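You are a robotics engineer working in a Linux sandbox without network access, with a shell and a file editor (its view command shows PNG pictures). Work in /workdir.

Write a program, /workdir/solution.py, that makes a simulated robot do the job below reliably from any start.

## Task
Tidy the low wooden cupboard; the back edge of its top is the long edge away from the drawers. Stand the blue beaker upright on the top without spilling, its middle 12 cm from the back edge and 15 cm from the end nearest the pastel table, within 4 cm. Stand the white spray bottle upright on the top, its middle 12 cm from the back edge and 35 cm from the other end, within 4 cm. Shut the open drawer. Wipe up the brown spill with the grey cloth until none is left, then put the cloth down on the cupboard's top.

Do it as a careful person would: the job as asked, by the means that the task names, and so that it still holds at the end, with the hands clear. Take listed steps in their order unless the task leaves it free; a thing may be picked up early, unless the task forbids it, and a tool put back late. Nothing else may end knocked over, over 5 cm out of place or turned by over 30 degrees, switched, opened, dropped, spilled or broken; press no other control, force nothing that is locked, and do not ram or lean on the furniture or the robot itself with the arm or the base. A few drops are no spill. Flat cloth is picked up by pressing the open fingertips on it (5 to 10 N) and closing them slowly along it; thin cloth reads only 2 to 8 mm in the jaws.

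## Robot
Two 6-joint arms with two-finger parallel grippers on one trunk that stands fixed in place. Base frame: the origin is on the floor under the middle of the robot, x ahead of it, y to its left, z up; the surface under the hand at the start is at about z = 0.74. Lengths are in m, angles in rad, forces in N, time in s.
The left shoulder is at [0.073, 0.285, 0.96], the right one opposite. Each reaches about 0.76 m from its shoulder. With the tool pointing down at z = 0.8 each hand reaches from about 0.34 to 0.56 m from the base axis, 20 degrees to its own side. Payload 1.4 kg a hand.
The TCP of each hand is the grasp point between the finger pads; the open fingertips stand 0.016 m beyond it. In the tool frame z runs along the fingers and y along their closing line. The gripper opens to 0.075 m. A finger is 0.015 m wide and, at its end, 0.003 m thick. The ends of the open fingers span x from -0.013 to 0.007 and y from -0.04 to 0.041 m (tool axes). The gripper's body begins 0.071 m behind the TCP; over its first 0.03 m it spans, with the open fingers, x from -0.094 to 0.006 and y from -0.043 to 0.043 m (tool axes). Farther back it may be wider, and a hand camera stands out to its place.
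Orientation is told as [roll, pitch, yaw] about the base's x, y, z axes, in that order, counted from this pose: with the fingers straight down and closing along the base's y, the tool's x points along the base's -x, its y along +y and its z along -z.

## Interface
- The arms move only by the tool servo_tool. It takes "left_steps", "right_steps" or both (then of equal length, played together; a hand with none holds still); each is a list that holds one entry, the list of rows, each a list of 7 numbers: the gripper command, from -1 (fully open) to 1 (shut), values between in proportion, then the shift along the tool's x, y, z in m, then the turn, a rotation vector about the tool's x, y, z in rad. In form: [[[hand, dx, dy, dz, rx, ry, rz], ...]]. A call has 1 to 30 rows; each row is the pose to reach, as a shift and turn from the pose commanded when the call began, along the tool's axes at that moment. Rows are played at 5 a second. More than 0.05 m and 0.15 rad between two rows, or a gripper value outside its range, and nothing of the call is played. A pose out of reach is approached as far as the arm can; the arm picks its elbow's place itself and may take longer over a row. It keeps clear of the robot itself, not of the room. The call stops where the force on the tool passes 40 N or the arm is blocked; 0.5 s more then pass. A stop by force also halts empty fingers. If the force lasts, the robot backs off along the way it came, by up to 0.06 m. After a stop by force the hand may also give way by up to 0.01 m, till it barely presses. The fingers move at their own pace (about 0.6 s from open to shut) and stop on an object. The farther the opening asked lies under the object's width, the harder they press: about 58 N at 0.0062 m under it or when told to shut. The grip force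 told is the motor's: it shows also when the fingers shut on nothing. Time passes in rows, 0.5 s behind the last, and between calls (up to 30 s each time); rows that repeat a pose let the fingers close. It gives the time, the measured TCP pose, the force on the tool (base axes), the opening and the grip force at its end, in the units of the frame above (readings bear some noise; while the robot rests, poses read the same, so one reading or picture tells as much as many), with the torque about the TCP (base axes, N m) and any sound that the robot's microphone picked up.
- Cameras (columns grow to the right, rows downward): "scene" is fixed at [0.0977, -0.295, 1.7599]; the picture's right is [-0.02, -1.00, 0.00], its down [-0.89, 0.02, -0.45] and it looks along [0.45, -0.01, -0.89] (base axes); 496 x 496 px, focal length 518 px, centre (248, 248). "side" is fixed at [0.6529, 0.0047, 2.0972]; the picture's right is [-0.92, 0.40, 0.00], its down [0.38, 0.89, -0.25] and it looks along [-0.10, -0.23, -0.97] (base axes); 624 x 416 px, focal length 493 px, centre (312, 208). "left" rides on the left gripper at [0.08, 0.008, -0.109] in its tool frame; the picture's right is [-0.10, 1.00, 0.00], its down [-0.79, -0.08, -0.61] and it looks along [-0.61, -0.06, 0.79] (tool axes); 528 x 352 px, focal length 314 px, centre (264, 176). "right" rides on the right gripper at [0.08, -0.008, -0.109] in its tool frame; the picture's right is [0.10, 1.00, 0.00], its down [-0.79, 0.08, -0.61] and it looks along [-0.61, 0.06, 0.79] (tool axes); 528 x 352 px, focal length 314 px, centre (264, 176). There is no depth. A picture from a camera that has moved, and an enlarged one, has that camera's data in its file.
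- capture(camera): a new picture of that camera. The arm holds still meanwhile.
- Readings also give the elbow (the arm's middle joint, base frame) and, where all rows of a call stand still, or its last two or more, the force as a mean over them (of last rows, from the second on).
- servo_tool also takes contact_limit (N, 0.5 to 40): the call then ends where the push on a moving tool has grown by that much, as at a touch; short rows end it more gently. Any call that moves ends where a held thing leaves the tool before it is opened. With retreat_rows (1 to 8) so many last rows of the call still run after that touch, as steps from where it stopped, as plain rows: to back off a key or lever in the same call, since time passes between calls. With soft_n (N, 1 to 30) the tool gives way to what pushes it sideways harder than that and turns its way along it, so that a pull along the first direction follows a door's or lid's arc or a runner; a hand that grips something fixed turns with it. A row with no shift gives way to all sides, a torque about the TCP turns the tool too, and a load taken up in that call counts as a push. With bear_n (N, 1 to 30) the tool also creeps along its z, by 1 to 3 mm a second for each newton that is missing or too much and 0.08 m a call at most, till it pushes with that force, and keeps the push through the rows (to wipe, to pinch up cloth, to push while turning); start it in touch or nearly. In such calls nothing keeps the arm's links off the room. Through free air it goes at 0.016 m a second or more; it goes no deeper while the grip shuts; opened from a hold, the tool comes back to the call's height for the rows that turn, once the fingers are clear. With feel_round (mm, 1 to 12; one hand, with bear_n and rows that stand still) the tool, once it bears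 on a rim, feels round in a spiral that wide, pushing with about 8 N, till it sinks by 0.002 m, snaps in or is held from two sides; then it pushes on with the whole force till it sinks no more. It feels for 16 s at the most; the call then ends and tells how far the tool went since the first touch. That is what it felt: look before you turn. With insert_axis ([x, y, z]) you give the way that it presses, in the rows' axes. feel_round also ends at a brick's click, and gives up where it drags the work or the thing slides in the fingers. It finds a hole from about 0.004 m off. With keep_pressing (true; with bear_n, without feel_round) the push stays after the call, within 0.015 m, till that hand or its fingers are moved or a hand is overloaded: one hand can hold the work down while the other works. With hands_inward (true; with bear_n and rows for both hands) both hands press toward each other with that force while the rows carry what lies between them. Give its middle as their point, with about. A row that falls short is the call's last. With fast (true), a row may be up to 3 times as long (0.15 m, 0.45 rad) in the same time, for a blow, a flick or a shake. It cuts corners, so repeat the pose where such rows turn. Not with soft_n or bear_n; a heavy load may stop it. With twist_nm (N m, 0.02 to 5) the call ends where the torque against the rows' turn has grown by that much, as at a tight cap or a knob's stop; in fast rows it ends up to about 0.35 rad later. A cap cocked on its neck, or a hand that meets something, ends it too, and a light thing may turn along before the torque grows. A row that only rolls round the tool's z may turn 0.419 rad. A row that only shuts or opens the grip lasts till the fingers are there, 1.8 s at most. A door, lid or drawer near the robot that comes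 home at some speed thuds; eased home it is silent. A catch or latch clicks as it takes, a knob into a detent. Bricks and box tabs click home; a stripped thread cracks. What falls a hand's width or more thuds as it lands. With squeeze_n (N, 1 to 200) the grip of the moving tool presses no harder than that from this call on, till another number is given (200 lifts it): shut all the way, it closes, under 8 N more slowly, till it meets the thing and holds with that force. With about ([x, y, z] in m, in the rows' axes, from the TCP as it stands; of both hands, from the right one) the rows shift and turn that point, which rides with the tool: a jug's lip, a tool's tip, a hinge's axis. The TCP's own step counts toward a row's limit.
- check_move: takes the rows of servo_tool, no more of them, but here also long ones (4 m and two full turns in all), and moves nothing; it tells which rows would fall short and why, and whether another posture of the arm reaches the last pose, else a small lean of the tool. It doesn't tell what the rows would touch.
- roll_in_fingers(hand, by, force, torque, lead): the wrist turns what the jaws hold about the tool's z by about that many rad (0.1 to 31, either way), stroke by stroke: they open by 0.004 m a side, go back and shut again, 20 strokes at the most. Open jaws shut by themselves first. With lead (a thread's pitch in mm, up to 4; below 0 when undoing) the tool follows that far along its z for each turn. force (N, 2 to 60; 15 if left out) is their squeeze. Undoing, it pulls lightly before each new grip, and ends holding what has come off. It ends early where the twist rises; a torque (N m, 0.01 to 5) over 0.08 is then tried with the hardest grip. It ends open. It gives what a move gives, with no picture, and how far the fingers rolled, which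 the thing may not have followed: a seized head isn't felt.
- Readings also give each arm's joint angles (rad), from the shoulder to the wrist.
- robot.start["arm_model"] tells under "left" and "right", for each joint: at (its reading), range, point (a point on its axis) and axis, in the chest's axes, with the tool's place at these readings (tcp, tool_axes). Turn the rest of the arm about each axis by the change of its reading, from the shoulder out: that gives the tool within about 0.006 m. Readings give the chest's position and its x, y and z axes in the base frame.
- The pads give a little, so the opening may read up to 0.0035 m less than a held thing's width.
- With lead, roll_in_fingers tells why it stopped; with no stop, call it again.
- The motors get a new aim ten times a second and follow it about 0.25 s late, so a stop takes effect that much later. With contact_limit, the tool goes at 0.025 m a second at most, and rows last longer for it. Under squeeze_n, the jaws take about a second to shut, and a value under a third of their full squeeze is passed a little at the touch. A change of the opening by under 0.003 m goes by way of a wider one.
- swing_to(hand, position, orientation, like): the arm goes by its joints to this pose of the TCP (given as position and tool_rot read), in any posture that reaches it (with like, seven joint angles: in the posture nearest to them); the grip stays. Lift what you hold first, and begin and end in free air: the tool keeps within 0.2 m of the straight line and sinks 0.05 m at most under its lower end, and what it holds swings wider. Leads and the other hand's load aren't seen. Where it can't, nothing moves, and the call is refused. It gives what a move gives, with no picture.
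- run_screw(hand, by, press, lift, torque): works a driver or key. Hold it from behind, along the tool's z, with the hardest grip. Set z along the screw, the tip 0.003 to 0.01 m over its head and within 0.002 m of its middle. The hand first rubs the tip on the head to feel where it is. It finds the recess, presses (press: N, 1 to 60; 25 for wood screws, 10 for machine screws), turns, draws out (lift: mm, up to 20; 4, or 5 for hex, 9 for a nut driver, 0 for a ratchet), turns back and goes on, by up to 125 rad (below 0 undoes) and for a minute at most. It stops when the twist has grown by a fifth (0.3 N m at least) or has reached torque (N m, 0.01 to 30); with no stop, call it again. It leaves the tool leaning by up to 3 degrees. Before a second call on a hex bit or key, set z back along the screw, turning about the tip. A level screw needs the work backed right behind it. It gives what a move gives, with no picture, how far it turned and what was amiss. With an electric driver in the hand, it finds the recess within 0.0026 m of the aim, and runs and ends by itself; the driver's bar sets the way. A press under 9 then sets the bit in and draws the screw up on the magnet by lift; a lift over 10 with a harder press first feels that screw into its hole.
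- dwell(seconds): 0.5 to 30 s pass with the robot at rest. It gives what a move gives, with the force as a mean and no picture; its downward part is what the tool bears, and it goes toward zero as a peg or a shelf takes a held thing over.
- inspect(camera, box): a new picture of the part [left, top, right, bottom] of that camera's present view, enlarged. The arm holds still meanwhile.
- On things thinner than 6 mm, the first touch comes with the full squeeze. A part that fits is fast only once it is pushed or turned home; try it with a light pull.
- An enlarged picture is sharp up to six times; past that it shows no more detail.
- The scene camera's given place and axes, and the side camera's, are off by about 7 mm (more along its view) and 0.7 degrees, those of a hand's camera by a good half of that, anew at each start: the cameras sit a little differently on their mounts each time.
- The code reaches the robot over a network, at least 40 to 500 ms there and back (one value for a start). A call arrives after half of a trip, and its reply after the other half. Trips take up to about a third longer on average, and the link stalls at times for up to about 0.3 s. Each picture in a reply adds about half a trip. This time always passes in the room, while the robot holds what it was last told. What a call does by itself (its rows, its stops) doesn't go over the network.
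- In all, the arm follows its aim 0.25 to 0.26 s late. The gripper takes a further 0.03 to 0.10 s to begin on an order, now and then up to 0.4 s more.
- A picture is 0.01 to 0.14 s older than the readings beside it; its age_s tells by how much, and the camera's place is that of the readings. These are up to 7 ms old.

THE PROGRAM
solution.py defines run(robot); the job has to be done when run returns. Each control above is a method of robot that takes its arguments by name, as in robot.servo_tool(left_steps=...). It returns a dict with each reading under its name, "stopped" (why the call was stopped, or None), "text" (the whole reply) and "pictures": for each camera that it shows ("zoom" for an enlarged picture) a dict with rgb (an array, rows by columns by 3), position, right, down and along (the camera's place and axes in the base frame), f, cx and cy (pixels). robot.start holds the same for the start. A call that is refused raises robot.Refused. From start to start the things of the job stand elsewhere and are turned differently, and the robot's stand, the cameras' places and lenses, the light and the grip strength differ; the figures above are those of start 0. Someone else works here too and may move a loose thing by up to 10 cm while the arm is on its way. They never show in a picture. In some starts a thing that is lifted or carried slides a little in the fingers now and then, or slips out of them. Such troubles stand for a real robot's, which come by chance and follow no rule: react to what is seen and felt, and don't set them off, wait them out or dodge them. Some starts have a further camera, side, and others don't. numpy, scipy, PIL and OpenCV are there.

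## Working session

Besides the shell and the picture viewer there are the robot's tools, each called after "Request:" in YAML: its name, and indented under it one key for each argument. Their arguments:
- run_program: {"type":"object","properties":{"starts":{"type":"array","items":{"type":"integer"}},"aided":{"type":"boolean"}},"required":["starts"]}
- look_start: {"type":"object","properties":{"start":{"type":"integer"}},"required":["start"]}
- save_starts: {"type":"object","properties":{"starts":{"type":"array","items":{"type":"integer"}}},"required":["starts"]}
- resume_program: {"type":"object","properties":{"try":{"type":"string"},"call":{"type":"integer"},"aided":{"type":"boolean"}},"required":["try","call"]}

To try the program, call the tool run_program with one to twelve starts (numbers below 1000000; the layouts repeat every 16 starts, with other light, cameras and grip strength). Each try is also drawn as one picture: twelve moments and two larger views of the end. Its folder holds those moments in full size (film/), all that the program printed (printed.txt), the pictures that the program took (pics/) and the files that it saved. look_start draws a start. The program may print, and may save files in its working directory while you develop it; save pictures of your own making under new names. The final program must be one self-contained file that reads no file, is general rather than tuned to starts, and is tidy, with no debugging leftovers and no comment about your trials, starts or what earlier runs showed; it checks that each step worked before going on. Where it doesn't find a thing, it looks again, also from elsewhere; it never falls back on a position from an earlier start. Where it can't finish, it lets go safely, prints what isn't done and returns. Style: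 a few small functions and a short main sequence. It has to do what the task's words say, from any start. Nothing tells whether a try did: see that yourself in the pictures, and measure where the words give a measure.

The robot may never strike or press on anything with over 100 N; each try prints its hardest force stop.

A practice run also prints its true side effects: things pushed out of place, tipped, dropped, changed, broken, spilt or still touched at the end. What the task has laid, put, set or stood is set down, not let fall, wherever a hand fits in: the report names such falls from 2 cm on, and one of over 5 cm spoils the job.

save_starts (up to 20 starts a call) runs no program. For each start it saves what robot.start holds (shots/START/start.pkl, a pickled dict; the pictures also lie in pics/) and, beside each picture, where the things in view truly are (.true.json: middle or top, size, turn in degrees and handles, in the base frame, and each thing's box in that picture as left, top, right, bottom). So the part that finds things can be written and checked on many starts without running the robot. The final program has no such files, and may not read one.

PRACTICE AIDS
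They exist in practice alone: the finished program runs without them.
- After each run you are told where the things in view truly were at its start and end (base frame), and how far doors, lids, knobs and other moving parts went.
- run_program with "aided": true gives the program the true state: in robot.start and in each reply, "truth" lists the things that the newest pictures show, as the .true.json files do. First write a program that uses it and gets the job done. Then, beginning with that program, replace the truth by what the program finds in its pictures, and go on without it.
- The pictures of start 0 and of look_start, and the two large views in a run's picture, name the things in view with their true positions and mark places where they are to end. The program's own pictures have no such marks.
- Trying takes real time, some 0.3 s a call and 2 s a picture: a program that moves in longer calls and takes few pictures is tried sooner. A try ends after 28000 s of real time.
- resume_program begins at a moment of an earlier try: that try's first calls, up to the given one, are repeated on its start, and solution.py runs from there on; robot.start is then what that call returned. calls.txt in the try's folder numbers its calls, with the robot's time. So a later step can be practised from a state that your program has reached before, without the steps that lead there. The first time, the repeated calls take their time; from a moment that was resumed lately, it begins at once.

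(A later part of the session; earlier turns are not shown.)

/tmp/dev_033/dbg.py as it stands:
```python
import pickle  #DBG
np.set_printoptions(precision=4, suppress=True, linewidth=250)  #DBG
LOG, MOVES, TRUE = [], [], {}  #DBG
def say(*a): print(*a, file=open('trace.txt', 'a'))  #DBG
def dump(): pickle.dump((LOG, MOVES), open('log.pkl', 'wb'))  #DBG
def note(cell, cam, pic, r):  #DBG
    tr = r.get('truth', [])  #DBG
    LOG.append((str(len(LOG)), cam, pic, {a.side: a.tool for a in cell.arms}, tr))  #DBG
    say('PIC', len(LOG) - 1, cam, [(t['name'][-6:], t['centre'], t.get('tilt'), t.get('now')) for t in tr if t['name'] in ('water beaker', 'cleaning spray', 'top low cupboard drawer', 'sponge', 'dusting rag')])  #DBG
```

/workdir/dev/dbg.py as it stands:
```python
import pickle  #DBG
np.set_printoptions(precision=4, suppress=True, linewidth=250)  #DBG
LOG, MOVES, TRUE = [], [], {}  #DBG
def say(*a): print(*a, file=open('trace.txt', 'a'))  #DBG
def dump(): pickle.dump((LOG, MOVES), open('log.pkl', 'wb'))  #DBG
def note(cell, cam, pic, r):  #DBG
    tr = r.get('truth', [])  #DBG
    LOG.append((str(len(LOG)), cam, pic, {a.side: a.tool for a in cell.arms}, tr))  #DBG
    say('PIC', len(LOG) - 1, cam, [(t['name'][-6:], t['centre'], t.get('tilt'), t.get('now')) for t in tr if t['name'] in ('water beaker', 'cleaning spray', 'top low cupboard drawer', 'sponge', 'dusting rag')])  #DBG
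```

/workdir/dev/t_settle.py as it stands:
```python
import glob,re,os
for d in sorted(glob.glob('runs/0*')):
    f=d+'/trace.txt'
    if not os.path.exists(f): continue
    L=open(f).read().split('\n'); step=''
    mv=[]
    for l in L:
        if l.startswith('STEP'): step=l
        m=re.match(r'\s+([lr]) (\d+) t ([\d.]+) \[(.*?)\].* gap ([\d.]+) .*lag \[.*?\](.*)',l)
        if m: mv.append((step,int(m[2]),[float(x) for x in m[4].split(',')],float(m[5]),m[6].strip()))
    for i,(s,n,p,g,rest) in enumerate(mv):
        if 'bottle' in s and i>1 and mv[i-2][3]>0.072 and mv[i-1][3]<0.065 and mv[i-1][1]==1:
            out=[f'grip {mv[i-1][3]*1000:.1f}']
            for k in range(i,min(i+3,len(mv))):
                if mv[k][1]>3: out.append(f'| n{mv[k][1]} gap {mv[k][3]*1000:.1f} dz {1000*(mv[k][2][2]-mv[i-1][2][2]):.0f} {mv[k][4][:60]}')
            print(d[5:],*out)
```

```bash
cd /workdir; for s in 186 160 26 170; do echo == $s; n=$(grep -n "TROUBLE the .* not in the fingers" runs/051_start$s/trace.txt | head -1 | cut -d: -f1); sed -n "$((n-13)),$((n))p" runs/051_start$s/trace.txt | cut -c1-235; done; python dev/t_settle.py | grep "^05"; cat dev/sh2.py
```

```text
== 186
PIC 14 scene []
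spot bottle 0.31 [-0.2281  0.1633 -0.    ]
PIC 15 right []
sight bottle 0.42 [ 0.0016 -0.0057 -0.0011] [ 3.  -5.1 -2.4] 
plan bottle right 0.0395 [-0.6595 -0.1295  0.0002  1.6665  0.0162  0.1616] turn 71 room [0.0383] elbow [1.54 1.31 0.88 0.88 1.58 1.98 1.98 2.3 ]
    r 1 t 100.3 [0.7108, -0.3334, 0.9224] err [ 1.  1. -1.] F [-1.0, 0.8, 0.6] gap 0.0751 q [ 0.16  1.1   1.3  -0.99 -0.95 -0.13] lag [ 11.  -4.   1.   8. -23.  18.]   
    r 7 t 102.5 [0.7628, -0.386, 0.9296] err [ 0.  1. -1.] F [-15.3, -0.1, 3.3] gap 0.0751 q [ 0.06  1.29  0.87 -0.73 -0.84 -0.11] lag [ 12.  -6.   6.   6. -23.  14.]   
PIC 16 right []
    r 1 t 104.4 [0.7634, -0.3866, 0.9307] err [1. 1. 0.] F [3.3, 0.9, 0.6] gap 0.0421 q [ 0.06  1.29  0.86 -0.73 -0.84 -0.1 ] lag [ 11.  -5.  -1.   7. -21.  19.]   
    r 30 t 108.1 [0.7069, -0.4125, 1.0681] err [ 69.  28. 138.] F [-7.8, -0.6, 0.1] gap 0.0 q [-0.03  0.84  1.46 -1.18 -0.56 -0.07] lag [ 161.   76. -498.   78. -386.  -31.]  stopped in row 15 (right hand): the held thing left the tool
    r 1 t 109.0 [0.7087, -0.4137, 1.075] err [ 2. -1.  7.] F [-11.8, -0.2, 0.8] gap 0.0 q [-0.04  0.85  1.44 -1.18 -0.55 -0.08] lag [  5. -13.  -4.   5.  -5.   5.]   
    r 1 t 110.2 [0.7087, -0.4145, 1.0742] err [ 2. -2.  6.] F [-2.8, -0.5, 1.4] gap 0.0241 q [-0.04  0.85  1.44 -1.18 -0.55 -0.08] lag [  4. -11.  -4.   5.  -2.   2.]   
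    r 14 t 113.8 [0.6547, -0.375, 0.9294] err [ 5. -4.  7.] F [-0.3, -0.6, 2.4] gap 0.0241 q [ 0.04  0.92  1.83 -1.44 -0.63 -0.  ] lag [  0.  -8. -14.   8.  -6.  -8.]   
TROUBLE the bottle is not in the fingers
== 160
sight bottle 0.46 [-0.0008  0.0053 -0.0019] [-0.9 -0.4 -3.3] 
plan bottle right 0.0564 [-0.6635  0.2163  0.0004  1.6454  0.02    0.1551] turn 29 room [0.0374] elbow [1.49 1.25 0.76 0.77 1.68 2.   2.   2.3 ]
    r 1 t 108.7 [0.7073, -0.1664, 0.9158] err [ 3. -2.  1.] F [-2.1, -1.9, 2.5] gap 0.0751 q [ 0.41  1.14  1.23 -0.94 -0.94 -0.1 ] lag [-16.  -0. -18.  -0.  -4.  -1.]   
    r 1 t 110.0 [0.7061, -0.1643, 0.9134] err [ 1.  0. -2.] F [2.9, 0.1, 1.4] gap 0.0751 q [ 0.42  1.14  1.24 -0.93 -0.94 -0.1 ] lag [-16.   7. -28.   2.  -4.   2.]   
    r 7 t 112.2 [0.7667, -0.1973, 0.9169] err [-3.  4. -4.] F [-15.3, -4.3, 2.6] gap 0.0751 q [ 0.32  1.34  0.78 -0.66 -0.84 -0.09] lag [ -6.  -6.   6. -12.  -8.  -9.]   
    r 1 t 113.2 [0.771, -0.2009, 0.9268] err [1. 1. 6.] F [-11.0, -3.6, 2.0] gap 0.0751 q [ 0.31  1.35  0.75 -0.65 -0.83 -0.08] lag [ -8.  -3. -14.  -8.  -8.  -7.]   
    r 1 t 114.3 [0.7705, -0.2014, 0.9211] err [1. 0. 0.] F [-8.3, -3.0, 2.1] gap 0.0751 q [ 0.31  1.35  0.74 -0.63 -0.83 -0.08] lag [ -8.   2. -29.  11.  -9.  -3.]   
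PIC 16 right []
    r 1 t 116.7 [0.771, -0.202, 0.9203] err [ 1. -0. -0.] F [-3.7, -1.7, 1.2] gap 0.0431 q [ 0.31  1.35  0.75 -0.64 -0.83 -0.08] lag [-10.   3. -27.   8.  -7.   1.]   
    r 30 t 120.3 [0.7281, -0.265, 1.0502] err [ 87. 108. 129.] F [0.7, -0.4, 0.6] gap 0.0 q [ 0.17  0.87  1.44 -1.14 -0.47 -0.03] lag [ 374.  109. -564.  118. -791.  -64.]  stopped in row 14 (right hand): the held thing left the tool; 
    r 1 t 121.3 [0.7282, -0.2586, 1.0488] err [ 0.  6. -1.] F [1.6, -0.1, 0.4] gap 0.0 q [ 0.18  0.88  1.44 -1.13 -0.47 -0.03] lag [  1.  -3. -11.  -2.  -6.  -6.]   
    r 1 t 122.7 [0.7282, -0.2585, 1.0488] err [ 0.  6. -1.] F [-0.5, -1.4, 1.1] gap 0.0241 q [ 0.18  0.88  1.44 -1.13 -0.46 -0.03] lag [  1.  -3. -11.  -2.  -4.  -6.]   
    r 14 t 126.3 [0.6558, -0.2292, 0.9117] err [-1.  6. -3.] F [3.0, -0.4, 1.5] gap 0.0241 q [ 0.25  0.88  1.88 -1.34 -0.52  0.05] lag [-2. -5. -7.  3.  4. -9.]   
TROUBLE the bottle is not in the fingers
== 26
PIC 5 scene []
spot beaker 0.35 [0.0038 0.1918 0.    ]
PIC 6 right []
sight beaker 0.8 [-0.0021 -0.0018 -0.0039] [-0.6 -6.9 -5.6] 
plan beaker right 0.0272 [-0.1132  0.003   0.      0.816  -0.7856  0.    ] turn 83 room [0.1082] elbow [1.4  1.04 0.92 0.83 1.43 1.62 1.67 1.51]
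    r 1 t 42.8 [0.5906, -0.5987, 0.9375] err [ 1. -1.  2.] F [-12.1, 6.6, -3.3] gap 0.0751 q [-0.5   0.81  1.03  0.48 -0.05  0.04] lag [-13. -11.   3.  -8.  -4.  -9.]   
    r 6 t 44.8 [0.6158, -0.6134, 0.8832] err [2. 0. 0.] F [-11.4, 6.6, -1.1] gap 0.0751 q [-0.5   1.    0.91  0.42 -0.04  0.04] lag [-11.  -7.   1.  -6.  -5.  -7.]   
PIC 7 right []
    r 1 t 46.5 [0.6175, -0.6133, 0.8844] err [3. 0. 2.] F [-6.1, 3.8, -0.4] gap 0.0046 q [-0.5   1.    0.9   0.42 -0.04  0.04] lag [-11.  -7.  -3. -11.   0.  -4.]   
    r 30 t 50.9 [0.4457, -0.7228, 0.9316] err [111.  36.  49.] F [-1.1, 0.6, 1.0] gap 0.0 q [-0.83  0.59  1.48  0.16  0.02 -0.01] lag [ 202.   14. -177.   59.  -63.   53.]  stopped in row 18 (right hand): the held thing left the tool; 
    r 1 t 51.8 [0.4531, -0.7176, 0.9312] err [ 7.  5. -0.] F [-5.5, 6.1, -1.7] gap 0.0 q [-0.82  0.6   1.47  0.17  0.02 -0.01] lag [ 1. -4. -0. -5.  4. -4.]   
    r 1 t 53.2 [0.4534, -0.7176, 0.9316] err [8. 5. 0.] F [-4.1, 3.5, -1.5] gap 0.0749 q [-0.82  0.6   1.47  0.17  0.02 -0.01] lag [ 2. -6. -0. -5.  3. -6.]   
    r 2 t 54.3 [0.4586, -0.7134, 0.9452] err [ 5.  4. -8.] F [-1.3, 0.6, -1.8] gap 0.0749 q [-0.81  0.59  1.41  0.24  0.02 -0.01] lag [ -3.   4.   9. -14.   1.  -3.]   
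TROUBLE the beaker is not in the fingers
== 170
PIC 6 right []
sight beaker 0.8 [-0.0025 -0.001  -0.005 ] [-0.7 -6.2  0.7] 
plan beaker right 0.028 [-0.0991 -0.0016  0.      0.7552 -0.9712  0.    ] turn 92 room [0.1082] elbow [1.34 1.02 0.92 0.84 1.43 1.61 1.66 1.49]
    r 6 t 44.4 [0.5979, -0.6048, 0.8764] err [-2.  3. -6.] F [-6.8, 4.0, 0.2] gap 0.0751 q [-0.51  0.97  0.94  0.49 -0.03  0.03] lag [-15. -15.  13.  -6.  -1.  -9.]   
    r 1 t 45.4 [0.6033, -0.6088, 0.8842] err [ 3. -1.  1.] F [2.6, -1.4, 1.2] gap 0.0751 q [-0.51  0.98  0.9   0.5  -0.03  0.03] lag [-14.  -2. -14.   2.  -4.  -7.]   
    r 1 t 46.5 [0.6006, -0.6077, 0.8776] err [ 0. -0. -5.] F [2.9, -1.5, 1.0] gap 0.0751 q [-0.51  0.98  0.92  0.5  -0.03  0.03] lag [-12.   9. -19.   5.  -5.  -4.]   
    r 1 t 47.6 [0.5999, -0.6076, 0.876] err [-0.  0. -7.] F [5.8, -2.4, -0.3] gap 0.0751 q [-0.51  0.98  0.92  0.49 -0.02  0.03] lag [-12.  20. -24.   6.  -5.  -2.]   
PIC 7 right []
    r 1 t 49.6 [0.6013, -0.6076, 0.8777] err [ 1.  0. -5.] F [3.5, -2.0, 0.3] gap 0.0051 q [-0.51  0.98  0.92  0.49 -0.02  0.03] lag [-12.  19. -22.   1.  -5.  -0.]   
    r 30 t 53.8 [0.445, -0.704, 0.93] err [124.  48.  47.] F [-2.6, 3.0, -1.1] gap 0.0 q [-0.82  0.57  1.47  0.26  0.02 -0.01] lag [ 236.   34. -208.   81.  -58.   59.]  stopped in row 17 (right hand): the held thing left the tool; the
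    r 1 t 54.8 [0.4504, -0.6985, 0.9301] err [5. 5. 0.] F [1.5, -1.9, 1.4] gap 0.0 q [-0.8   0.57  1.47  0.26  0.02 -0.01] lag [  1.   5. -18.   5.  -1.  -3.]   
    r 1 t 56.2 [0.4508, -0.6981, 0.9299] err [ 6.  6. -0.] F [2.0, -1.0, 1.2] gap 0.0747 q [-0.8   0.57  1.47  0.26  0.03 -0.01] lag [  1.   5. -18.   5.   2.  -2.]   
    r 3 t 57.6 [0.4537, -0.6898, 0.9379] err [  3.   8. -15.] F [-0.3, -0.5, -2.4] gap 0.0747 q [-0.79  0.57  1.43  0.33  0.02 -0.  ] lag [ 2. 19.  6. -6. -5. -1.]   
TROUBLE the beaker is not in the fingers
050_start10 grip 46.6 | n7 gap 32.5 dz 38 stopped in row 7 (right hand): the arm was blocked; the comm
050_start10 grip 44.4 | n7 gap 42.5 dz 6 stopped in row 7 (right hand): the arm was blocked; the comm
050_start10 grip 45.9 | n7 gap 29.4 dz 29 stopped in row 7 (right hand): the arm was blocked; the comm
050_start10 grip 46.3 | n7 gap 31.4 dz 54 stopped in row 7 (right hand): the held thing left the tool;
050_start10 grip 42.6 | n7 gap 42.6 dz 2 stopped in row 7 (right hand): the arm was blocked; the comm
050_start10 grip 39.8 | n7 gap 39.8 dz 32 ['stops so far: 4'] | n24 gap 39.8 dz 7 ['stops so far: 4']
050_start138 grip 44.1 | n7 gap 31.0 dz 16 stopped in row 7 (right hand): the arm was blocked; the comm
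050_start138 grip 40.3 | n7 gap 30.8 dz 13 stopped in row 7 (right hand): the arm was blocked; the comm
050_start138 grip 38.0 | n7 gap 30.6 dz 10 stopped in row 7 (right hand): the arm was blocked; the comm
050_start138 grip 50.1 | n7 gap 41.0 dz 11 stopped in row 7 (right hand): the arm was blocked; the comm
050_start138 grip 44.7 | n7 gap 42.9 dz 4 stopped in row 7 (right hand): the arm was blocked; the comm
050_start138 grip 46.3 | n7 gap 39.5 dz 22 ['stops so far: 5'] | n8 gap 39.5 dz 6 ['stops so far: 5']
050_start138 grip 48.5 | n7 gap 48.5 dz 2 stopped in row 7 (right hand): the arm was blocked; the comm
050_start138 grip 47.7 | n7 gap 47.7 dz 24 ['stops so far: 7'] | n24 gap 45.6 dz 11 ['stops so far: 7']
050_start144 grip 44.5 | n7 gap 43.2 dz 4 stopped in row 7 (right hand): the arm was blocked; the comm
050_start144 grip 42.8 | n7 gap 42.7 dz 2 stopped in row 7 (right hand): the arm was blocked; the comm
050_start144 grip 50.2 | n7 gap 49.9 dz 2 stopped in row 7 (right hand): the arm was blocked; the comm
050_start144 grip 51.0 | n7 gap 50.4 dz 3 stopped in row 7 (right hand): the arm was blocked; the comm
050_start144 grip 49.0 | n7 gap 49.0 dz 2 stopped in row 7 (right hand): the arm was blocked; the comm
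050_start144 grip 50.5 | n7 gap 50.0 dz 25 ['stops so far: 5'] | n24 gap 50.3 dz 2 ['stops so far: 5']
050_start160 grip 43.1 | n7 gap 43.1 dz 3 stopped in row 7 (right hand): the arm was blocked; the comm
050_start160 grip 39.9 | n7 gap 39.9 dz 2 stopped in row 7 (right hand): the arm was blocked; the comm
050_start160 grip 44.5 | n7 gap 44.5 dz 24 ['stops so far: 2'] | n24 gap 0.0 dz 132 stopped in row 10 (right hand): the held thing left the tool
050_start160 grip 46.2 | n7 gap 46.2 dz 2 stopped in row 7 (right hand): the arm was blocked; the comm
050_start160 grip 45.6 | n7 gap 45.5 dz 2 stopped in row 7 (right hand): the arm was blocked; the comm
050_start160 grip 46.7 | n7 gap 46.7 dz 2 stopped in row 7 (right hand): the arm was blocked; the comm
050_start160 grip 43.7 | n7 gap 43.7 dz 3 stopped in row 7 (right hand): the arm was blocked; the comm
050_start160 grip 46.9 | n7 gap 46.8 dz 2 stopped in row 7 (right hand): the arm was blocked; the comm
050_start160 grip 47.0 | n7 gap 47.0 dz 2 stopped in row 7 (right hand): the arm was blocked; the comm
050_start160 grip 45.6 | n7 gap 45.6 dz 3 stopped in row 7 (right hand): the arm was blocked; the comm
050_start160 grip 46.1 | n7 gap 46.1 dz 2 stopped in row 7 (right hand): the arm was blocked; the comm
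050_start160 grip 46.9 | n7 gap 39.7 dz 141 ['stops so far: 10'] | n8 gap 0.0 dz 149 stopped in row 1 (right hand): the held thing left the tool;
050_start163 grip 32.5 | n7 gap 32.5 dz 30  | n24 gap 32.4 dz -0 
050_start169 grip 42.6 | n7 gap 42.6 dz 23  | n24 gap 42.6 dz -4 
050_start170 grip 54.7 | n7 gap 52.3 dz 6 stopped in row 7 (right hand): the arm was blocked; the comm
050_start170 grip 53.1 | n7 gap 42.0 dz 14 stopped in row 7 (right hand): the arm was blocked; the comm
050_start170 grip 50.5 | n7 gap 49.3 dz 4 stopped in row 7 (right hand): the arm was blocked; the comm
050_start170 grip 50.8 | n7 gap 49.4 dz 4 stopped in row 7 (right hand): the arm was blocked; the comm
050_start170 grip 51.1 | n7 gap 49.4 dz 5 stopped in row 7 (right hand): the arm was blocked; the comm
050_start170 grip 51.0 | n7 gap 49.4 dz 5 stopped in row 7 (right hand): the arm was blocked; the comm
050_start170 grip 50.4 | n7 gap 49.5 dz 4 stopped in row 7 (right hand): the arm was blocked; the comm
050_start170 grip 52.3 | n7 gap 50.1 dz 6 stopped in row 7 (right hand): the arm was blocked; the comm
050_start170 grip 52.8 | n7 gap 50.9 dz 5 stopped in row 7 (right hand): the arm was blocked; the comm
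050_start170 grip 56.3 | n7 gap 51.7 dz 7 stopped in row 7 (right hand): the arm was blocked; the comm
050_start170 grip 51.3 | n7 gap 50.0 dz 2 stopped in row 7 (right hand): the arm was blocked; the comm
050_start170 grip 49.1 | n7 gap 49.2 dz 16 ['stops so far: 11'] | n24 gap 48.5 dz 11 ['stops so far: 11']
050_start190 grip 44.4 | n7 gap 40.5 dz 5 stopped in row 7 (right hand): the arm was blocked; the comm
050_start190 grip 42.7 | n7 gap 40.8 dz 3 stopped in row 7 (right hand): the arm was blocked; the comm
050_start190 grip 42.8 | n7 gap 41.0 dz 3 stopped in row 7 (right hand): the arm was blocked; the comm
050_start190 grip 47.0 | n7 gap 47.0 dz 30 ['stops so far: 3'] | n24 gap 47.0 dz -0 ['stops so far: 3']
050_start191 grip 37.3 | n7 gap 37.3 dz 11  | n24 gap 37.3 dz 3 
050_start26 grip 44.1 | n7 gap 29.1 dz 40  | n8 gap 29.1 dz 24 
050_start26 grip 47.6 | n7 gap 47.5 dz 1 stopped in row 7 (right hand): the arm was blocked; the comm
050_start26 grip 47.3 | n7 gap 47.3 dz 15 ['stops so far: 2'] | n24 gap 47.3 dz 8 ['stops so far: 2']
050_start67 grip 44.0 | n7 gap 44.0 dz 2 stopped in row 7 (right hand): the arm was blocked; the comm
050_start67 grip 45.1 | n7 gap 45.1 dz 2 stopped in row 7 (right hand): the arm was blocked; the comm
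050_start67 grip 44.7 | n7 gap 44.7 dz 2 stopped in row 7 (right hand): the arm was blocked; the comm
050_start67 grip 44.9 | n7 gap 44.9 dz 27 ['stops so far: 3'] | n24 gap 44.9 dz -1 ['stops so far: 3']
050_start7 grip 40.8 | n7 gap 40.8 dz 26  | n24 gap 40.8 dz -5 
051_start10 grip 44.6 | n30 gap 32.6 dz 33 
051_start138 grip 43.1 | n30 gap 30.5 dz 14 
051_start144 grip 48.7 | n30 gap 39.9 dz 5 
051_start144 grip 46.2 | n30 gap 46.2 dz 4 
051_start160 grip 43.1 | n30 gap 0.0 dz 130 stopped in row 14 (right hand): the held thing left the tool
051_start160 grip 41.4 | n30 gap 41.4 dz -1 
051_start170 grip 53.3 | n30 gap 51.7 dz 5 
051_start186 grip 42.1 | n30 gap 0.0 dz 137 stopped in row 15 (right hand): the held thing left the tool
051_start190 grip 44.8 | n30 gap 40.7 dz 3 
051_start191 grip 38.6 | n30 gap 38.6 dz 4 
051_start26 grip 42.2 | n30 gap 29.8 dz 25 
051_start67 grip 47.5 | n30 gap 41.6 dz 3 
"""sh2.py run:idx,idx ... -> v.png (native size)"""
import sys,pickle,cv2,numpy as np
from util import tile
ims=[]
for spec in sys.argv[1:]:
    f,ks=spec.split(':'); LOG=pickle.load(open(f'/workdir/runs/{f}/log.pkl','rb'))[0]
    for k in map(int,ks.split(',')):
        im=LOG[k][2]['rgb'][:,:,::-1]; s=496/max(im.shape[:2]); im=cv2.resize(im,None,fx=s,fy=s,interpolation=cv2.INTER_AREA)
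        c=np.zeros((496,496,3),np.uint8); c[:im.shape[0],:im.shape[1]]=im[:496,:496]
        cv2.putText(c,f'{f}:{k} {LOG[k][1]}',(2,490),0,0.5,(0,255,255),1); ims.append(c)
cv2.imwrite('v.png',tile(ims,3))
```

View /workdir/runs/051_start186/film.png

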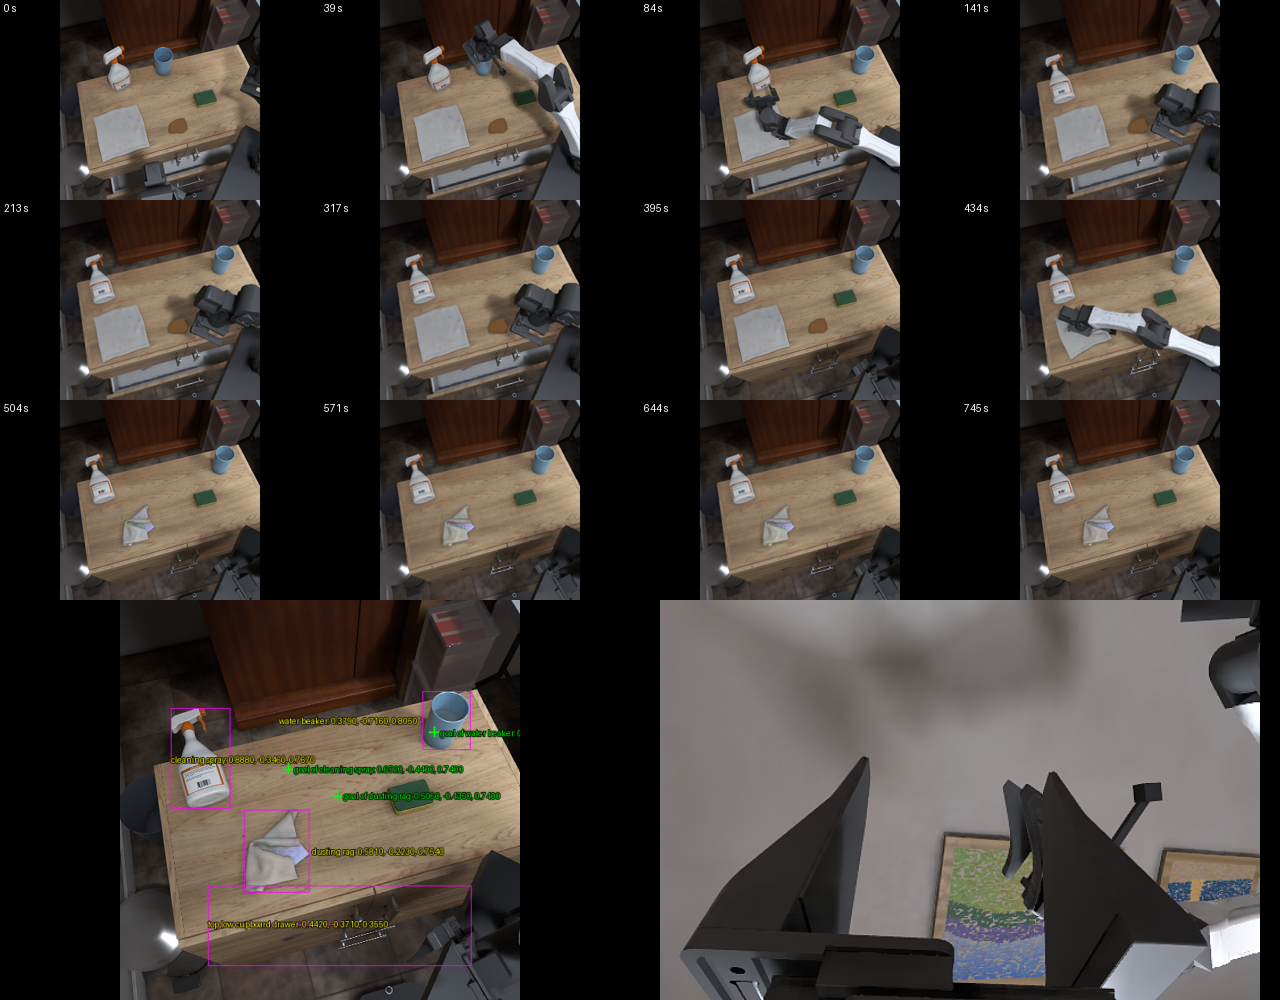

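```bash
cd /workdir; cat > dev/t_slip.py <<'E'
import glob,re,os,sys
name=sys.argv[1]; lo=sys.argv[2] if len(sys.argv)>2 else '000'
rows=[]
for d in sorted(glob.glob('runs/0*')):
    f=d+'/trace.txt'
    if not os.path.exists(f) or d[5:8]=='050' or d[5:8]<lo: continue
    step='';mv=[];plan=None
    for l in open(f):
        if l.startswith('STEP'): step=l
        m=re.match(r'plan %s (\w+) (\S+) \[(.*?)\] turn (\d+).*elbow \[(.*?)\]'%name,l)
        if m: plan=(m[1][0],[float(x) for x in m[3].split()],int(m[4]),float(m[5].split()[2]))
        m=re.match(r'\s+([lr]) (\d+) t ([\d.]+) \[(.*?)\].* gap ([\d.]+) .*lag \[.*?\](.*)',l)
        if m: mv.append((step,int(m[2]),[float(x) for x in m[4].split(',')],float(m[5]),m[6].strip(),plan))
    for i,(s,n,p,g,rest,plan) in enumerate(mv):
        if name in s and i>1 and mv[i-2][3]>0.072 and mv[i-1][3]<0.065 and mv[i-1][1]==1:
            k=next((k for k in range(i,min(i+3,len(mv))) if mv[k][1]==30),None)
            if k is None: continue
            st=int(d.split('start')[1]); e=mv[k]; g0=mv[i-1]
            dist=((e[2][0]-g0[2][0])**2+(e[2][1]-g0[2][1])**2)**.5
            key=abs((plan[2]+90)%180-90) if name=='bottle' else plan[1][3]
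            rows.append((key,f"{d[5:8]}_{st:<4} L{st%16:<2} {plan[0]} turn {plan[2]:3} tilt {plan[1][3]:.2f} {plan[1][4]:.3f} {plan[1][5]:.3f} el {plan[3]:.2f} gap {g0[3]*1000:.1f}>{e[3]*1000:.1f} dz {1000*(e[2][2]-g0[2][2]):.0f} d {dist*100:.0f} "+(e[4][8:17] if 'left the' in e[4] else '')))
for k,r in sorted(rows): print(r)
E
python dev/t_slip.py bottle
```

```text
Traceback (most recent call last):
  File "/workdir/dev/t_slip.py", line 20, in <module>
    key=abs((plan[2]+90)%180-90) if name=='bottle' else plan[1][3]
             ~~~~^^^
TypeError: 'NoneType' object is not subscriptable
```

```bash
cd /workdir; python dev/t_slip.py beaker | awk '{printf "%s %s %s t%s w%s el%s %s dz%s d%s %s %s\n",$1,$2,$3,$7,($8<0?"-":"+"),$11,$13,$15,$17,$19,$20}'
```

```text
Traceback (most recent call last):
  File "/workdir/dev/t_slip.py", line 20, in <module>
    key=abs((plan[2]+90)%180-90) if name=='bottle' else plan[1][3]
                                                        ~~~~^^^
TypeError: 'NoneType' object is not subscriptable
```

```bash
cd /workdir; sed -i 's/if k is None: continue/if k is None or plan is None or len(plan[1])<6: continue/' dev/t_slip.py; python dev/t_slip.py bottle | awk '{printf "%s %s %s turn%s t%s d%s h%s el%s %s dz%s d%s %s %s\n",$1,$2,$3,$5,$7,$8*1000,$9*1000,$11,$13,$15,$17,$19,$20}'
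```

```text
032_17 L1 l turn0 t1.54 d14 h135 el1.97 45.9>45.9 dz-5 d28  
032_21 L5 r turn360 t1.55 d14 h135 el1.75 45.7>45.7 dz5 d14  
032_23 L7 l turn180 t1.54 d20 h158 el1.89 36.8>36.8 dz-4 d19  
032_31 L15 r turn180 t1.50 d20 h155 el1.35 37.8>37.8 dz5 d17  
032_6 L6 r turn180 t1.52 d20 h157 el1.28 34.7>34.7 dz8 d19  
033_39 L7 l turn180 t1.51 d19 h158 el1.88 41.0>41.0 dz-4 d19  
033_81 L1 l turn0 t1.53 d13 h135 el2.02 46.5>46.5 dz-5 d28  
035_1 L1 l turn360 t1.55 d14 h135 el2.00 43.4>43.4 dz-5 d28  
041_135 L7 l turn180 t1.53 d20 h158 el1.90 38.4>38.4 dz-4 d19  
041_143 L15 r turn180 t1.49 d18 h158 el1.33 39.2>39.2 dz4 d17  
041_149 L5 r turn360 t1.55 d14 h135 el1.71 45.0>45.0 dz3 d14  
043_161 L1 l turn0 t1.54 d14 h135 el1.98 45.0>45.0 dz-5 d28  
043_165 L5 r turn360 t1.55 d14 h135 el1.73 43.6>43.6 dz3 d14  
043_175 L15 r turn180 t1.50 d20 h154 el1.33 38.0>38.0 dz4 d18  
044_135 L7 l turn180 t1.53 d19 h158 el1.90 38.2>38.2 dz-4 d19  
044_175 L15 r turn180 t1.49 d20 h151 el1.33 40.2>40.1 dz4 d17  
044_23 L7 l turn180 t1.54 d20 h156 el1.89 38.5>38.5 dz-4 d19  
045_135 L7 l turn180 t1.53 d17 h158 el1.90 38.1>38.1 dz-5 d19  
045_181 L5 r turn360 t1.55 d14 h135 el1.76 48.0>48.0 dz4 d14  
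045_183 L7 l turn180 t1.51 d19 h158 el1.90 40.8>40.8 dz-4 d19  
049_1063 L7 l turn180 t1.53 d19 h157 el1.86 40.3>40.3 dz-5 d19  
049_2023 L7 l turn180 t1.53 d18 h158 el1.89 40.2>40.2 dz-4 d19  
049_2037 L5 r turn0 t1.51 d12 h135 el1.70 42.7>42.7 dz2 d15  
049_23 L7 l turn180 t1.54 d19 h158 el1.89 37.5>37.5 dz-5 d18  
049_999 L7 l turn180 t1.53 d18 h157 el1.90 39.5>39.5 dz-4 d19  
051_144 L0 r turn0 t1.46 d17 h135 el2.00 46.2>46.2 dz4 d4  
033_50 L2 r turn181 t1.61 d20 h140 el1.13 45.3>45.3 dz0 d8  
033_70 L6 r turn179 t1.48 d20 h147 el1.21 44.2>44.2 dz7 d18  
035_2 L2 r turn181 t1.62 d18 h141 el1.10 43.7>43.7 dz-1 d9  
036_2 L2 r turn181 t1.62 d20 h141 el1.08 44.6>44.6 dz-0 d9  
041_150 L6 r turn179 t1.47 d20 h139 el1.28 43.3>43.3 dz7 d18  
043_162 L2 r turn181 t1.62 d15 h141 el1.13 43.4>43.3 dz-1 d8  
043_166 L6 r turn179 t1.49 d20 h147 el1.25 38.8>38.8 dz6 d19  
044_150 L6 r turn179 t1.47 d19 h138 el1.28 44.2>44.2 dz8 d18  
044_162 L2 r turn181 t1.62 d15 h141 el1.13 43.5>43.5 dz-1 d8  
044_166 L6 r turn179 t1.49 d19 h147 el1.26 38.3>38.3 dz6 d19  
045_162 L2 r turn181 t1.62 d17 h142 el1.12 44.0>44.0 dz-1 d8  
045_166 L6 r turn179 t1.49 d19 h147 el1.26 38.9>37.6 dz10 d20  
045_191 L15 r turn179 t1.50 d20 h147 el1.30 38.0>32.1 dz40 d17  
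049_1047 L7 l turn181 t1.52 d20 h147 el1.90 42.7>42.7 dz-5 d21  
051_160 L0 r turn359 t1.62 d15 h144 el1.51 41.4>41.4 dz-1 d18  
051_191 L15 r turn179 t1.50 d20 h146 el1.30 38.6>38.6 dz4 d18  
033_47 L15 r turn178 t1.45 d20 h135 el1.34 47.0>46.0 dz6 d17  
033_67 L3 r turn2 t1.62 d17 h141 el1.17 48.2>48.2 dz-0 d6  
035_10 L10 r turn178 t1.60 d20 h135 el0.87 43.3>43.3 dz6 d11  
035_47 L15 r turn178 t1.45 d19 h135 el1.35 48.1>48.1 dz3 d18  
033_41 L9 l turn353 t1.57 d20 h135 el1.78 45.4>45.4 dz-4 d29  
033_60 L12 r turn7 t1.57 d20 h135 el0.85 50.1>49.5 dz-0 d14  
041_153 L9 l turn353 t1.57 d20 h135 el1.75 45.3>43.9 dz-1 d29  
043_169 L9 l turn353 t1.57 d19 h135 el1.73 44.0>44.0 dz-4 d30  
044_169 L9 l turn353 t1.57 d20 h135 el1.73 42.9>42.9 dz-4 d30  
049_185 L9 l turn353 t1.57 d20 h135 el1.75 45.4>45.3 dz-4 d29  
049_2009 L9 l turn353 t1.57 d20 h135 el1.75 43.8>43.8 dz-4 d30  
032_28 L12 r turn9 t1.61 d20 h141 el0.81 43.4>43.4 dz-1 d13  
044_28 L12 r turn9 t1.61 d20 h141 el0.82 43.6>43.2 dz-1 d13  
045_28 L12 r turn9 t1.62 d20 h142 el0.82 43.3>43.3 dz-1 d13  
041_155 L11 r turn350 t1.62 d20 h143 el0.82 42.4>41.6 dz1 d21  
033_93 L13 r turn349 t1.57 d20 h140 el0.76 49.0>48.1 dz-1 d23  
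043_173 L13 r turn348 t1.57 d20 h140 el0.81 46.9>46.3 dz-1 d22  
032_29 L13 r turn347 t1.58 d20 h141 el0.79 43.8>42.3 dz1 d23  
049_173 L13 r turn347 t1.57 d20 h141 el0.81 46.0>45.5 dz-1 d22  
033_56 L8 r turn343 t1.66 d20 h152 el0.76 42.1>41.5 dz-0 d19  
045_191 L15 r turn161 t1.45 d20 h153 el2.57 43.7>43.0 dz1 d5  
032_24 L8 r turn340 t1.67 d19 h155 el0.74 39.7>40.2 dz-1 d18  
036_8 L8 r turn340 t1.67 d19 h155 el0.74 40.1>39.8 dz-1 d19  
033_67 L3 r turn21 t1.67 d20 h155 el0.70 47.0>0.1 dz148 d6 row 19
043_168 L8 r turn339 t1.68 d19 h157 el0.75 41.3>41.2 dz-2 d18  
044_67 L3 r turn22 t1.67 d20 h155 el0.72 45.8>41.0 dz4 d9  
051_67 L3 r turn22 t1.68 d19 h156 el0.73 47.5>41.6 dz3 d11  
032_19 L3 r turn23 t1.68 d18 h158 el0.69 43.1>42.9 dz-1 d9  
035_10 L10 r turn157 t1.59 d20 h135 el0.73 49.9>0.0 dz142 d4 row 14
043_163 L3 r turn23 t1.69 d18 h159 el0.69 37.8>37.4 dz1 d9  
049_2035 L3 r turn26 t1.71 d16 h164 el0.68 38.0>38.0 dz0 d11  
041_144 L0 r turn27 t1.66 d20 h156 el0.82 46.5>40.3 dz2 d22  
051_144 L0 r turn27 t1.67 d20 h156 el0.81 48.7>39.9 dz5 d22  
036_0 L0 r turn28 t1.66 d20 h156 el0.76 42.7>42.6 dz2 d22  
043_160 L0 r turn28 t1.65 d20 h155 el0.74 42.5>40.9 dz5 d21  
033_112 L0 r turn29 t1.65 d20 h155 el0.72 38.5>37.2 dz5 d21  
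035_0 L0 r turn29 t1.65 d20 h155 el0.73 38.3>38.4 dz3 d21  
044_160 L0 r turn29 t1.64 d20 h155 el0.78 45.1>44.8 dz3 d22  
045_160 L0 r turn29 t1.64 d20 h155 el0.77 41.1>36.7 dz9 d21  
051_160 L0 r turn29 t1.65 d20 h155 el0.76 43.1>0.0 dz130 d8 row 14
032_36 L4 r turn327 t1.58 d20 h152 el1.69 45.3>42.9 dz2 d14  
033_52 L4 r turn327 t1.58 d20 h152 el1.68 44.8>42.8 dz1 d14  
035_52 L4 r turn327 t1.58 d20 h152 el1.69 46.0>43.3 dz2 d14  
041_148 L4 r turn327 t1.58 d20 h152 el1.69 43.9>43.7 dz0 d14  
043_164 L4 r turn327 t1.59 d20 h152 el1.68 35.9>35.5 dz-1 d14  
032_30 L14 r turn326 t1.57 d20 h152 el0.78 47.8>43.4 dz3 d29  
041_158 L14 r turn326 t1.57 d20 h151 el0.77 50.2>47.5 dz1 d29  
045_190 L14 r turn325 t1.55 d20 h151 el0.72 45.1>40.3 dz3 d30  
051_190 L14 r turn325 t1.55 d20 h151 el0.71 44.8>40.7 dz3 d30  
036_10 L10 r turn70 t1.68 d16 h162 el0.87 50.2>29.6 dz34 d12  
044_10 L10 r turn70 t1.68 d16 h162 el0.87 45.8>32.3 dz48 d12  
045_10 L10 r turn70 t1.68 d16 h162 el0.88 46.0>29.8 dz28 d12  
051_10 L10 r turn70 t1.68 d16 h162 el0.87 44.6>32.6 dz33 d12  
032_26 L10 r turn71 t1.67 d16 h162 el0.82 46.5>31.2 dz30 d13  
041_138 L10 r turn71 t1.67 d16 h162 el0.95 43.1>30.8 dz16 d14  
043_170 L10 r turn71 t1.67 d16 h162 el0.95 54.8>33.0 dz48 d12  
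044_170 L10 r turn71 t1.67 d16 h162 el0.95 53.1>50.9 dz5 d13  
045_170 L10 r turn71 t1.66 d16 h162 el0.96 52.3>50.7 dz6 d13  
051_138 L10 r turn71 t1.67 d16 h162 el0.96 43.1>30.5 dz14 d15  
051_170 L10 r turn71 t1.66 d16 h161 el0.97 53.3>51.7 dz5 d12  
051_186 L10 r turn71 t1.67 d16 h162 el0.88 42.1>0.0 dz137 d6 row 15
051_26 L10 r turn71 t1.68 d16 h162 el0.81 42.2>29.8 dz25 d13  
```

```bash
cd /workdir; sleep 2; python dev/t_slip.py beaker | awk '{printf "%s %s t%s %s %s dz%s d%s %s %s\n",$1,$2,$7,($8<0?"-":"+"),$13,$15,$17,$19,$20}'
```

```text
032_19 L3 t0.45 + 4.0>4.0 dz1 d16  
033_112 L0 t0.45 + 3.6>3.3 dz3 d11  
035_0 L0 t0.45 - 4.4>4.4 dz2 d12  
035_2 L2 t0.45 - 4.0>4.0 dz2 d12  
036_2 L2 t0.45 - 3.9>3.9 dz2 d12  
051_160 L0 t0.45 - 4.6>4.5 dz2 d12  
049_2035 L3 t0.45 + 4.2>4.0 dz1 d16  
043_163 L3 t0.45 + 5.0>0.0 dz32 d10 row 18
035_47 L15 t0.45 - 5.0>5.0 dz4 d26  
041_155 L11 t0.45 + 5.1>4.6 dz4 d17  
043_163 L3 t0.45 + 5.0>5.0 dz1 d11  
045_191 L15 t0.45 + 4.0>3.9 dz6 d25  
051_191 L15 t0.45 + 3.9>3.7 dz6 d25  
033_67 L3 t0.45 - 4.8>4.8 dz1 d17  
036_0 L0 t0.45 + 5.4>5.0 dz5 d11  
041_144 L0 t0.45 - 4.5>4.8 dz2 d12  
043_160 L0 t0.45 - 4.8>4.8 dz2 d12  
044_160 L0 t0.45 - 4.5>2.1 dz21 d12  
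044_67 L3 t0.45 - 4.5>4.9 dz2 d16  
045_160 L0 t0.45 - 4.7>4.7 dz1 d12  
049_2037 L5 t0.45 - 5.1>5.1 dz0 d3  
051_144 L0 t0.45 - 4.1>2.7 dz3 d12  
051_67 L3 t0.45 - 5.1>5.1 dz1 d16  
032_21 L5 t0.45 + 4.9>4.9 dz5 d19  
032_29 L13 t0.45 + 5.0>5.0 dz7 d21  
032_30 L14 t0.45 + 5.1>5.0 dz2 d14  
032_31 L15 t0.45 + 4.0>3.9 dz8 d23  
032_36 L4 t0.45 + 4.7>4.7 dz3 d18  
032_6 L6 t0.45 + 4.2>4.1 dz3 d24  
033_47 L15 t0.45 + 3.8>3.7 dz6 d24  
033_50 L2 t0.45 + 4.4>4.4 dz3 d11  
033_52 L4 t0.45 + 4.9>4.9 dz4 d16  
033_70 L6 t0.45 + 5.3>5.4 dz3 d25  
033_93 L13 t0.45 + 4.1>4.1 dz3 d20  
035_52 L4 t0.45 + 5.1>5.0 dz5 d16  
041_143 L15 t0.45 + 5.2>5.1 dz6 d24  
041_148 L4 t0.45 + 5.1>5.0 dz3 d17  
041_149 L5 t0.45 + 4.4>4.4 dz3 d19  
041_150 L6 t0.45 + 4.6>4.6 dz3 d25  
041_158 L14 t0.45 + 4.6>4.5 dz2 d15  
043_162 L2 t0.45 + 4.9>4.9 dz3 d11  
043_164 L4 t0.45 + 3.7>3.6 dz2 d17  
043_165 L5 t0.45 + 4.5>4.5 dz4 d18  
043_166 L6 t0.45 + 3.7>3.9 dz3 d26  
043_173 L13 t0.45 + 4.4>4.3 dz3 d20  
043_175 L15 t0.45 + 4.7>4.7 dz7 d23  
044_150 L6 t0.45 + 4.4>4.4 dz4 d25  
044_162 L2 t0.45 + 4.9>4.8 dz4 d11  
044_166 L6 t0.45 + 4.0>3.4 dz4 d26  
044_175 L15 t0.45 + 4.9>4.8 dz6 d24  
045_162 L2 t0.45 + 4.8>4.8 dz4 d11  
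045_166 L6 t0.45 + 4.0>4.0 dz3 d26  
045_181 L5 t0.45 + 5.0>5.2 dz5 d20  
045_190 L14 t0.45 + 5.0>5.0 dz2 d15  
049_173 L13 t0.45 + 3.6>3.6 dz3 d20  
049_2037 L5 t0.45 + 5.4>5.4 dz3 d20  
051_190 L14 t0.45 + 4.9>5.0 dz2 d15  
033_60 L12 t0.51 - 4.0>4.0 dz2 d21  
033_56 L8 t0.53 + 3.6>3.7 dz0 d16  
032_24 L8 t0.54 + 4.6>4.6 dz3 d17  
043_168 L8 t0.55 - 4.4>4.2 dz0 d18  
045_28 L12 t0.55 + 4.0>3.6 dz3 d20  
032_28 L12 t0.55 - 5.1>5.1 dz1 d21  
044_28 L12 t0.55 - 4.0>4.0 dz2 d21  
051_170 L10 t0.55 + 4.1>4.1 dz1 d19  
036_8 L8 t0.56 - 4.8>4.8 dz2 d18  
051_26 L10 t0.65 + 5.3>5.3 dz0 d20  
036_10 L10 t0.73 + 4.9>4.8 dz1 d26  
051_170 L10 t0.76 - 5.1>0.0 dz52 d18 row 17
044_170 L10 t0.76 + 4.6>4.6 dz2 d30  
045_170 L10 t0.76 + 5.0>5.0 dz3 d31  
043_170 L10 t0.76 + 5.1>5.0 dz2 d30  
041_138 L10 t0.78 - 4.9>4.4 dz5 d31  
051_138 L10 t0.78 - 3.8>3.8 dz8 d31  
051_10 L10 t0.80 - 5.2>5.0 dz7 d32  
045_10 L10 t0.80 + 5.1>5.1 dz1 d30  
036_10 L10 t0.80 + 4.9>0.0 dz44 d14 row 16
035_10 L10 t0.80 - 5.5>4.6 dz6 d32  
044_10 L10 t0.80 - 5.6>5.4 dz7 d31  
051_186 L10 t0.81 + 4.6>4.0 dz3 d30  
051_26 L10 t0.82 - 4.6>0.0 dz47 d20 row 18
032_26 L10 t0.82 - 4.9>4.5 dz4 d32  
033_39 L7 t1.12 + 9.7>6.4 dz4 d12  
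049_999 L7 t1.12 - 8.0>7.0 dz1 d12  
045_183 L7 t1.17 + 10.7>7.3 dz2 d12  
049_185 L9 t1.18 + 7.0>6.8 dz0 d15  
033_81 L1 t1.18 - 8.6>7.1 dz4 d19  
045_185 L9 t1.20 + 7.4>6.5 dz4 d15  
043_161 L1 t1.21 - 8.1>7.6 dz7 d19  
049_1063 L7 t1.21 + 9.4>8.0 dz1 d12  
043_169 L9 t1.22 - 7.6>6.4 dz6 d14  
033_41 L9 t1.22 + 8.4>8.3 dz2 d15  
041_153 L9 t1.22 - 9.2>6.4 dz6 d14  
041_135 L7 t1.22 - 8.3>6.1 dz6 d12  
049_2023 L7 t1.23 - 10.8>8.6 dz3 d12  
035_1 L1 t1.23 - 5.3>5.0 dz4 d19  
044_135 L7 t1.23 + 9.8>8.6 dz1 d12  
045_135 L7 t1.24 + 9.7>9.1 dz1 d12  
044_169 L9 t1.24 + 11.4>5.9 dz8 d15  
044_23 L7 t1.24 - 6.9>6.8 dz1 d12  
049_2009 L9 t1.25 - 8.8>6.5 dz4 d14  
049_23 L7 t1.25 + 10.0>8.8 dz1 d12  
032_17 L1 t1.26 - 9.9>6.4 dz6 d19  
049_1047 L7 t1.28 - 8.5>6.2 dz4 d13  
032_23 L7 t1.33 + 4.1>2.5 dz4 d12  
```

```bash
cd /workdir/dev; cat t_plan.py; grep -n "plan bottle right" ../runs/035_start10/trace.txt | cut -c1-200; cat ../runs/035_start10/printed.txt
```

```text
import sys,time,os
exec(open('full.py').read()); exec(open('dbg.py').read())
from truth import truth
from util import load
src=open('vis.py').read(); exec(src[src.index('np.set_print'):])
say=lambda *a:print('  ',*a) if (a[0].startswith('plan') and not any(isinstance(x,float) and x<-0.3 for x in a)) else None
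class R: pass
what=sys.argv[1]
for i in map(int,sys.argv[2:]):
    r=R(); r.start=dict(load(i)); T=truth(i)
    for side,g in (('left',-1),('right',1)):
        q=(0,*FOLDED); r.start[side+'_joint angles']=[-1.2,q[1],0,q[2],q[3],np.pi/2,0]
    cell=Cell(r); cell.top=topof(T); cell.things=true_frames(T); cell.drawer=0.1; print(i); t=time.time()
    for n in GRASPS:
        if n in what: [plan_carry(a,n,cell.things[n]) for a in cell.arms]
        cell.things[n]=shifted(cell.things[n],place(cell.top,GRASPS[n].goal)-cell.things[n][:3,3])
    if 'push' in what: [plan_push(a,s) for a in cell.arms for s in ((-0.36,0),(0,0.36))]
    cell.cloth_place=np.array([-.278,-.085,0]); cell.drawer=0
    for mid,rad in (((-.278,-.085,0),0.11),):
      if 'wipe' in what: [plan_wipe(a,np.array(mid),rad,np.array([(-.08,-.185,0),(.045,-.185,0),(.045,-.075,0),(-.08,-.075,0)])) for a in cell.arms]
    print('   t',round(time.time()-t,1))
78:plan bottle right 0.0413 [ 0.9    -0.0691  0.0003  1.5971  0.0194  0.135 ] turn 165 room [0.03] elbow [1.24 1.11 0.79 0.8  1.66 1.95 1.95 2.28]
85:plan bottle right 0.0279 [ 0.8575 -0.0113  0.0001  1.5792  0.02    0.135 ] turn 157 room [0.0348] elbow [1.27 1.11 0.73 0.74 1.66 2.03 2.03 2.35]
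95:plan bottle right 0.0273 [ 0.8484 -0.0134  0.0003  1.5861  0.02    0.135 ] turn 157 room [0.0329] elbow [1.28 1.11 0.73 0.74 1.66 2.03 2.02 2.35]
117:plan bottle right 0.0657 [ 0.7814 -0.0172  0.0003  1.5814  0.0193  0.1352] turn 178 room [0.0343] elbow [1.47 1.29 0.95 0.95 1.69 2.03 2.03 2.35]
124:plan bottle right 0.0659 [0.7744 0.0031 0.0006 1.5939 0.0186 0.1352] turn 178 room [0.031] elbow [1.46 1.28 0.93 0.93 1.67 2.02 2.01 2.34]
133:plan bottle right 0.0661 [0.7653 0.0017 0.     1.5968 0.02   0.135 ] turn 178 room [0.03] elbow [1.44 1.25 0.87 0.88 1.63 1.98 1.97 2.31]
Trouble: the beaker is not where it was
Trouble: the cloth is not in the fingers
Done: stand the beaker at its place
Done: stand the bottle at its place
Done: shut the drawer
Done: wipe up the spill and put the cloth down
```

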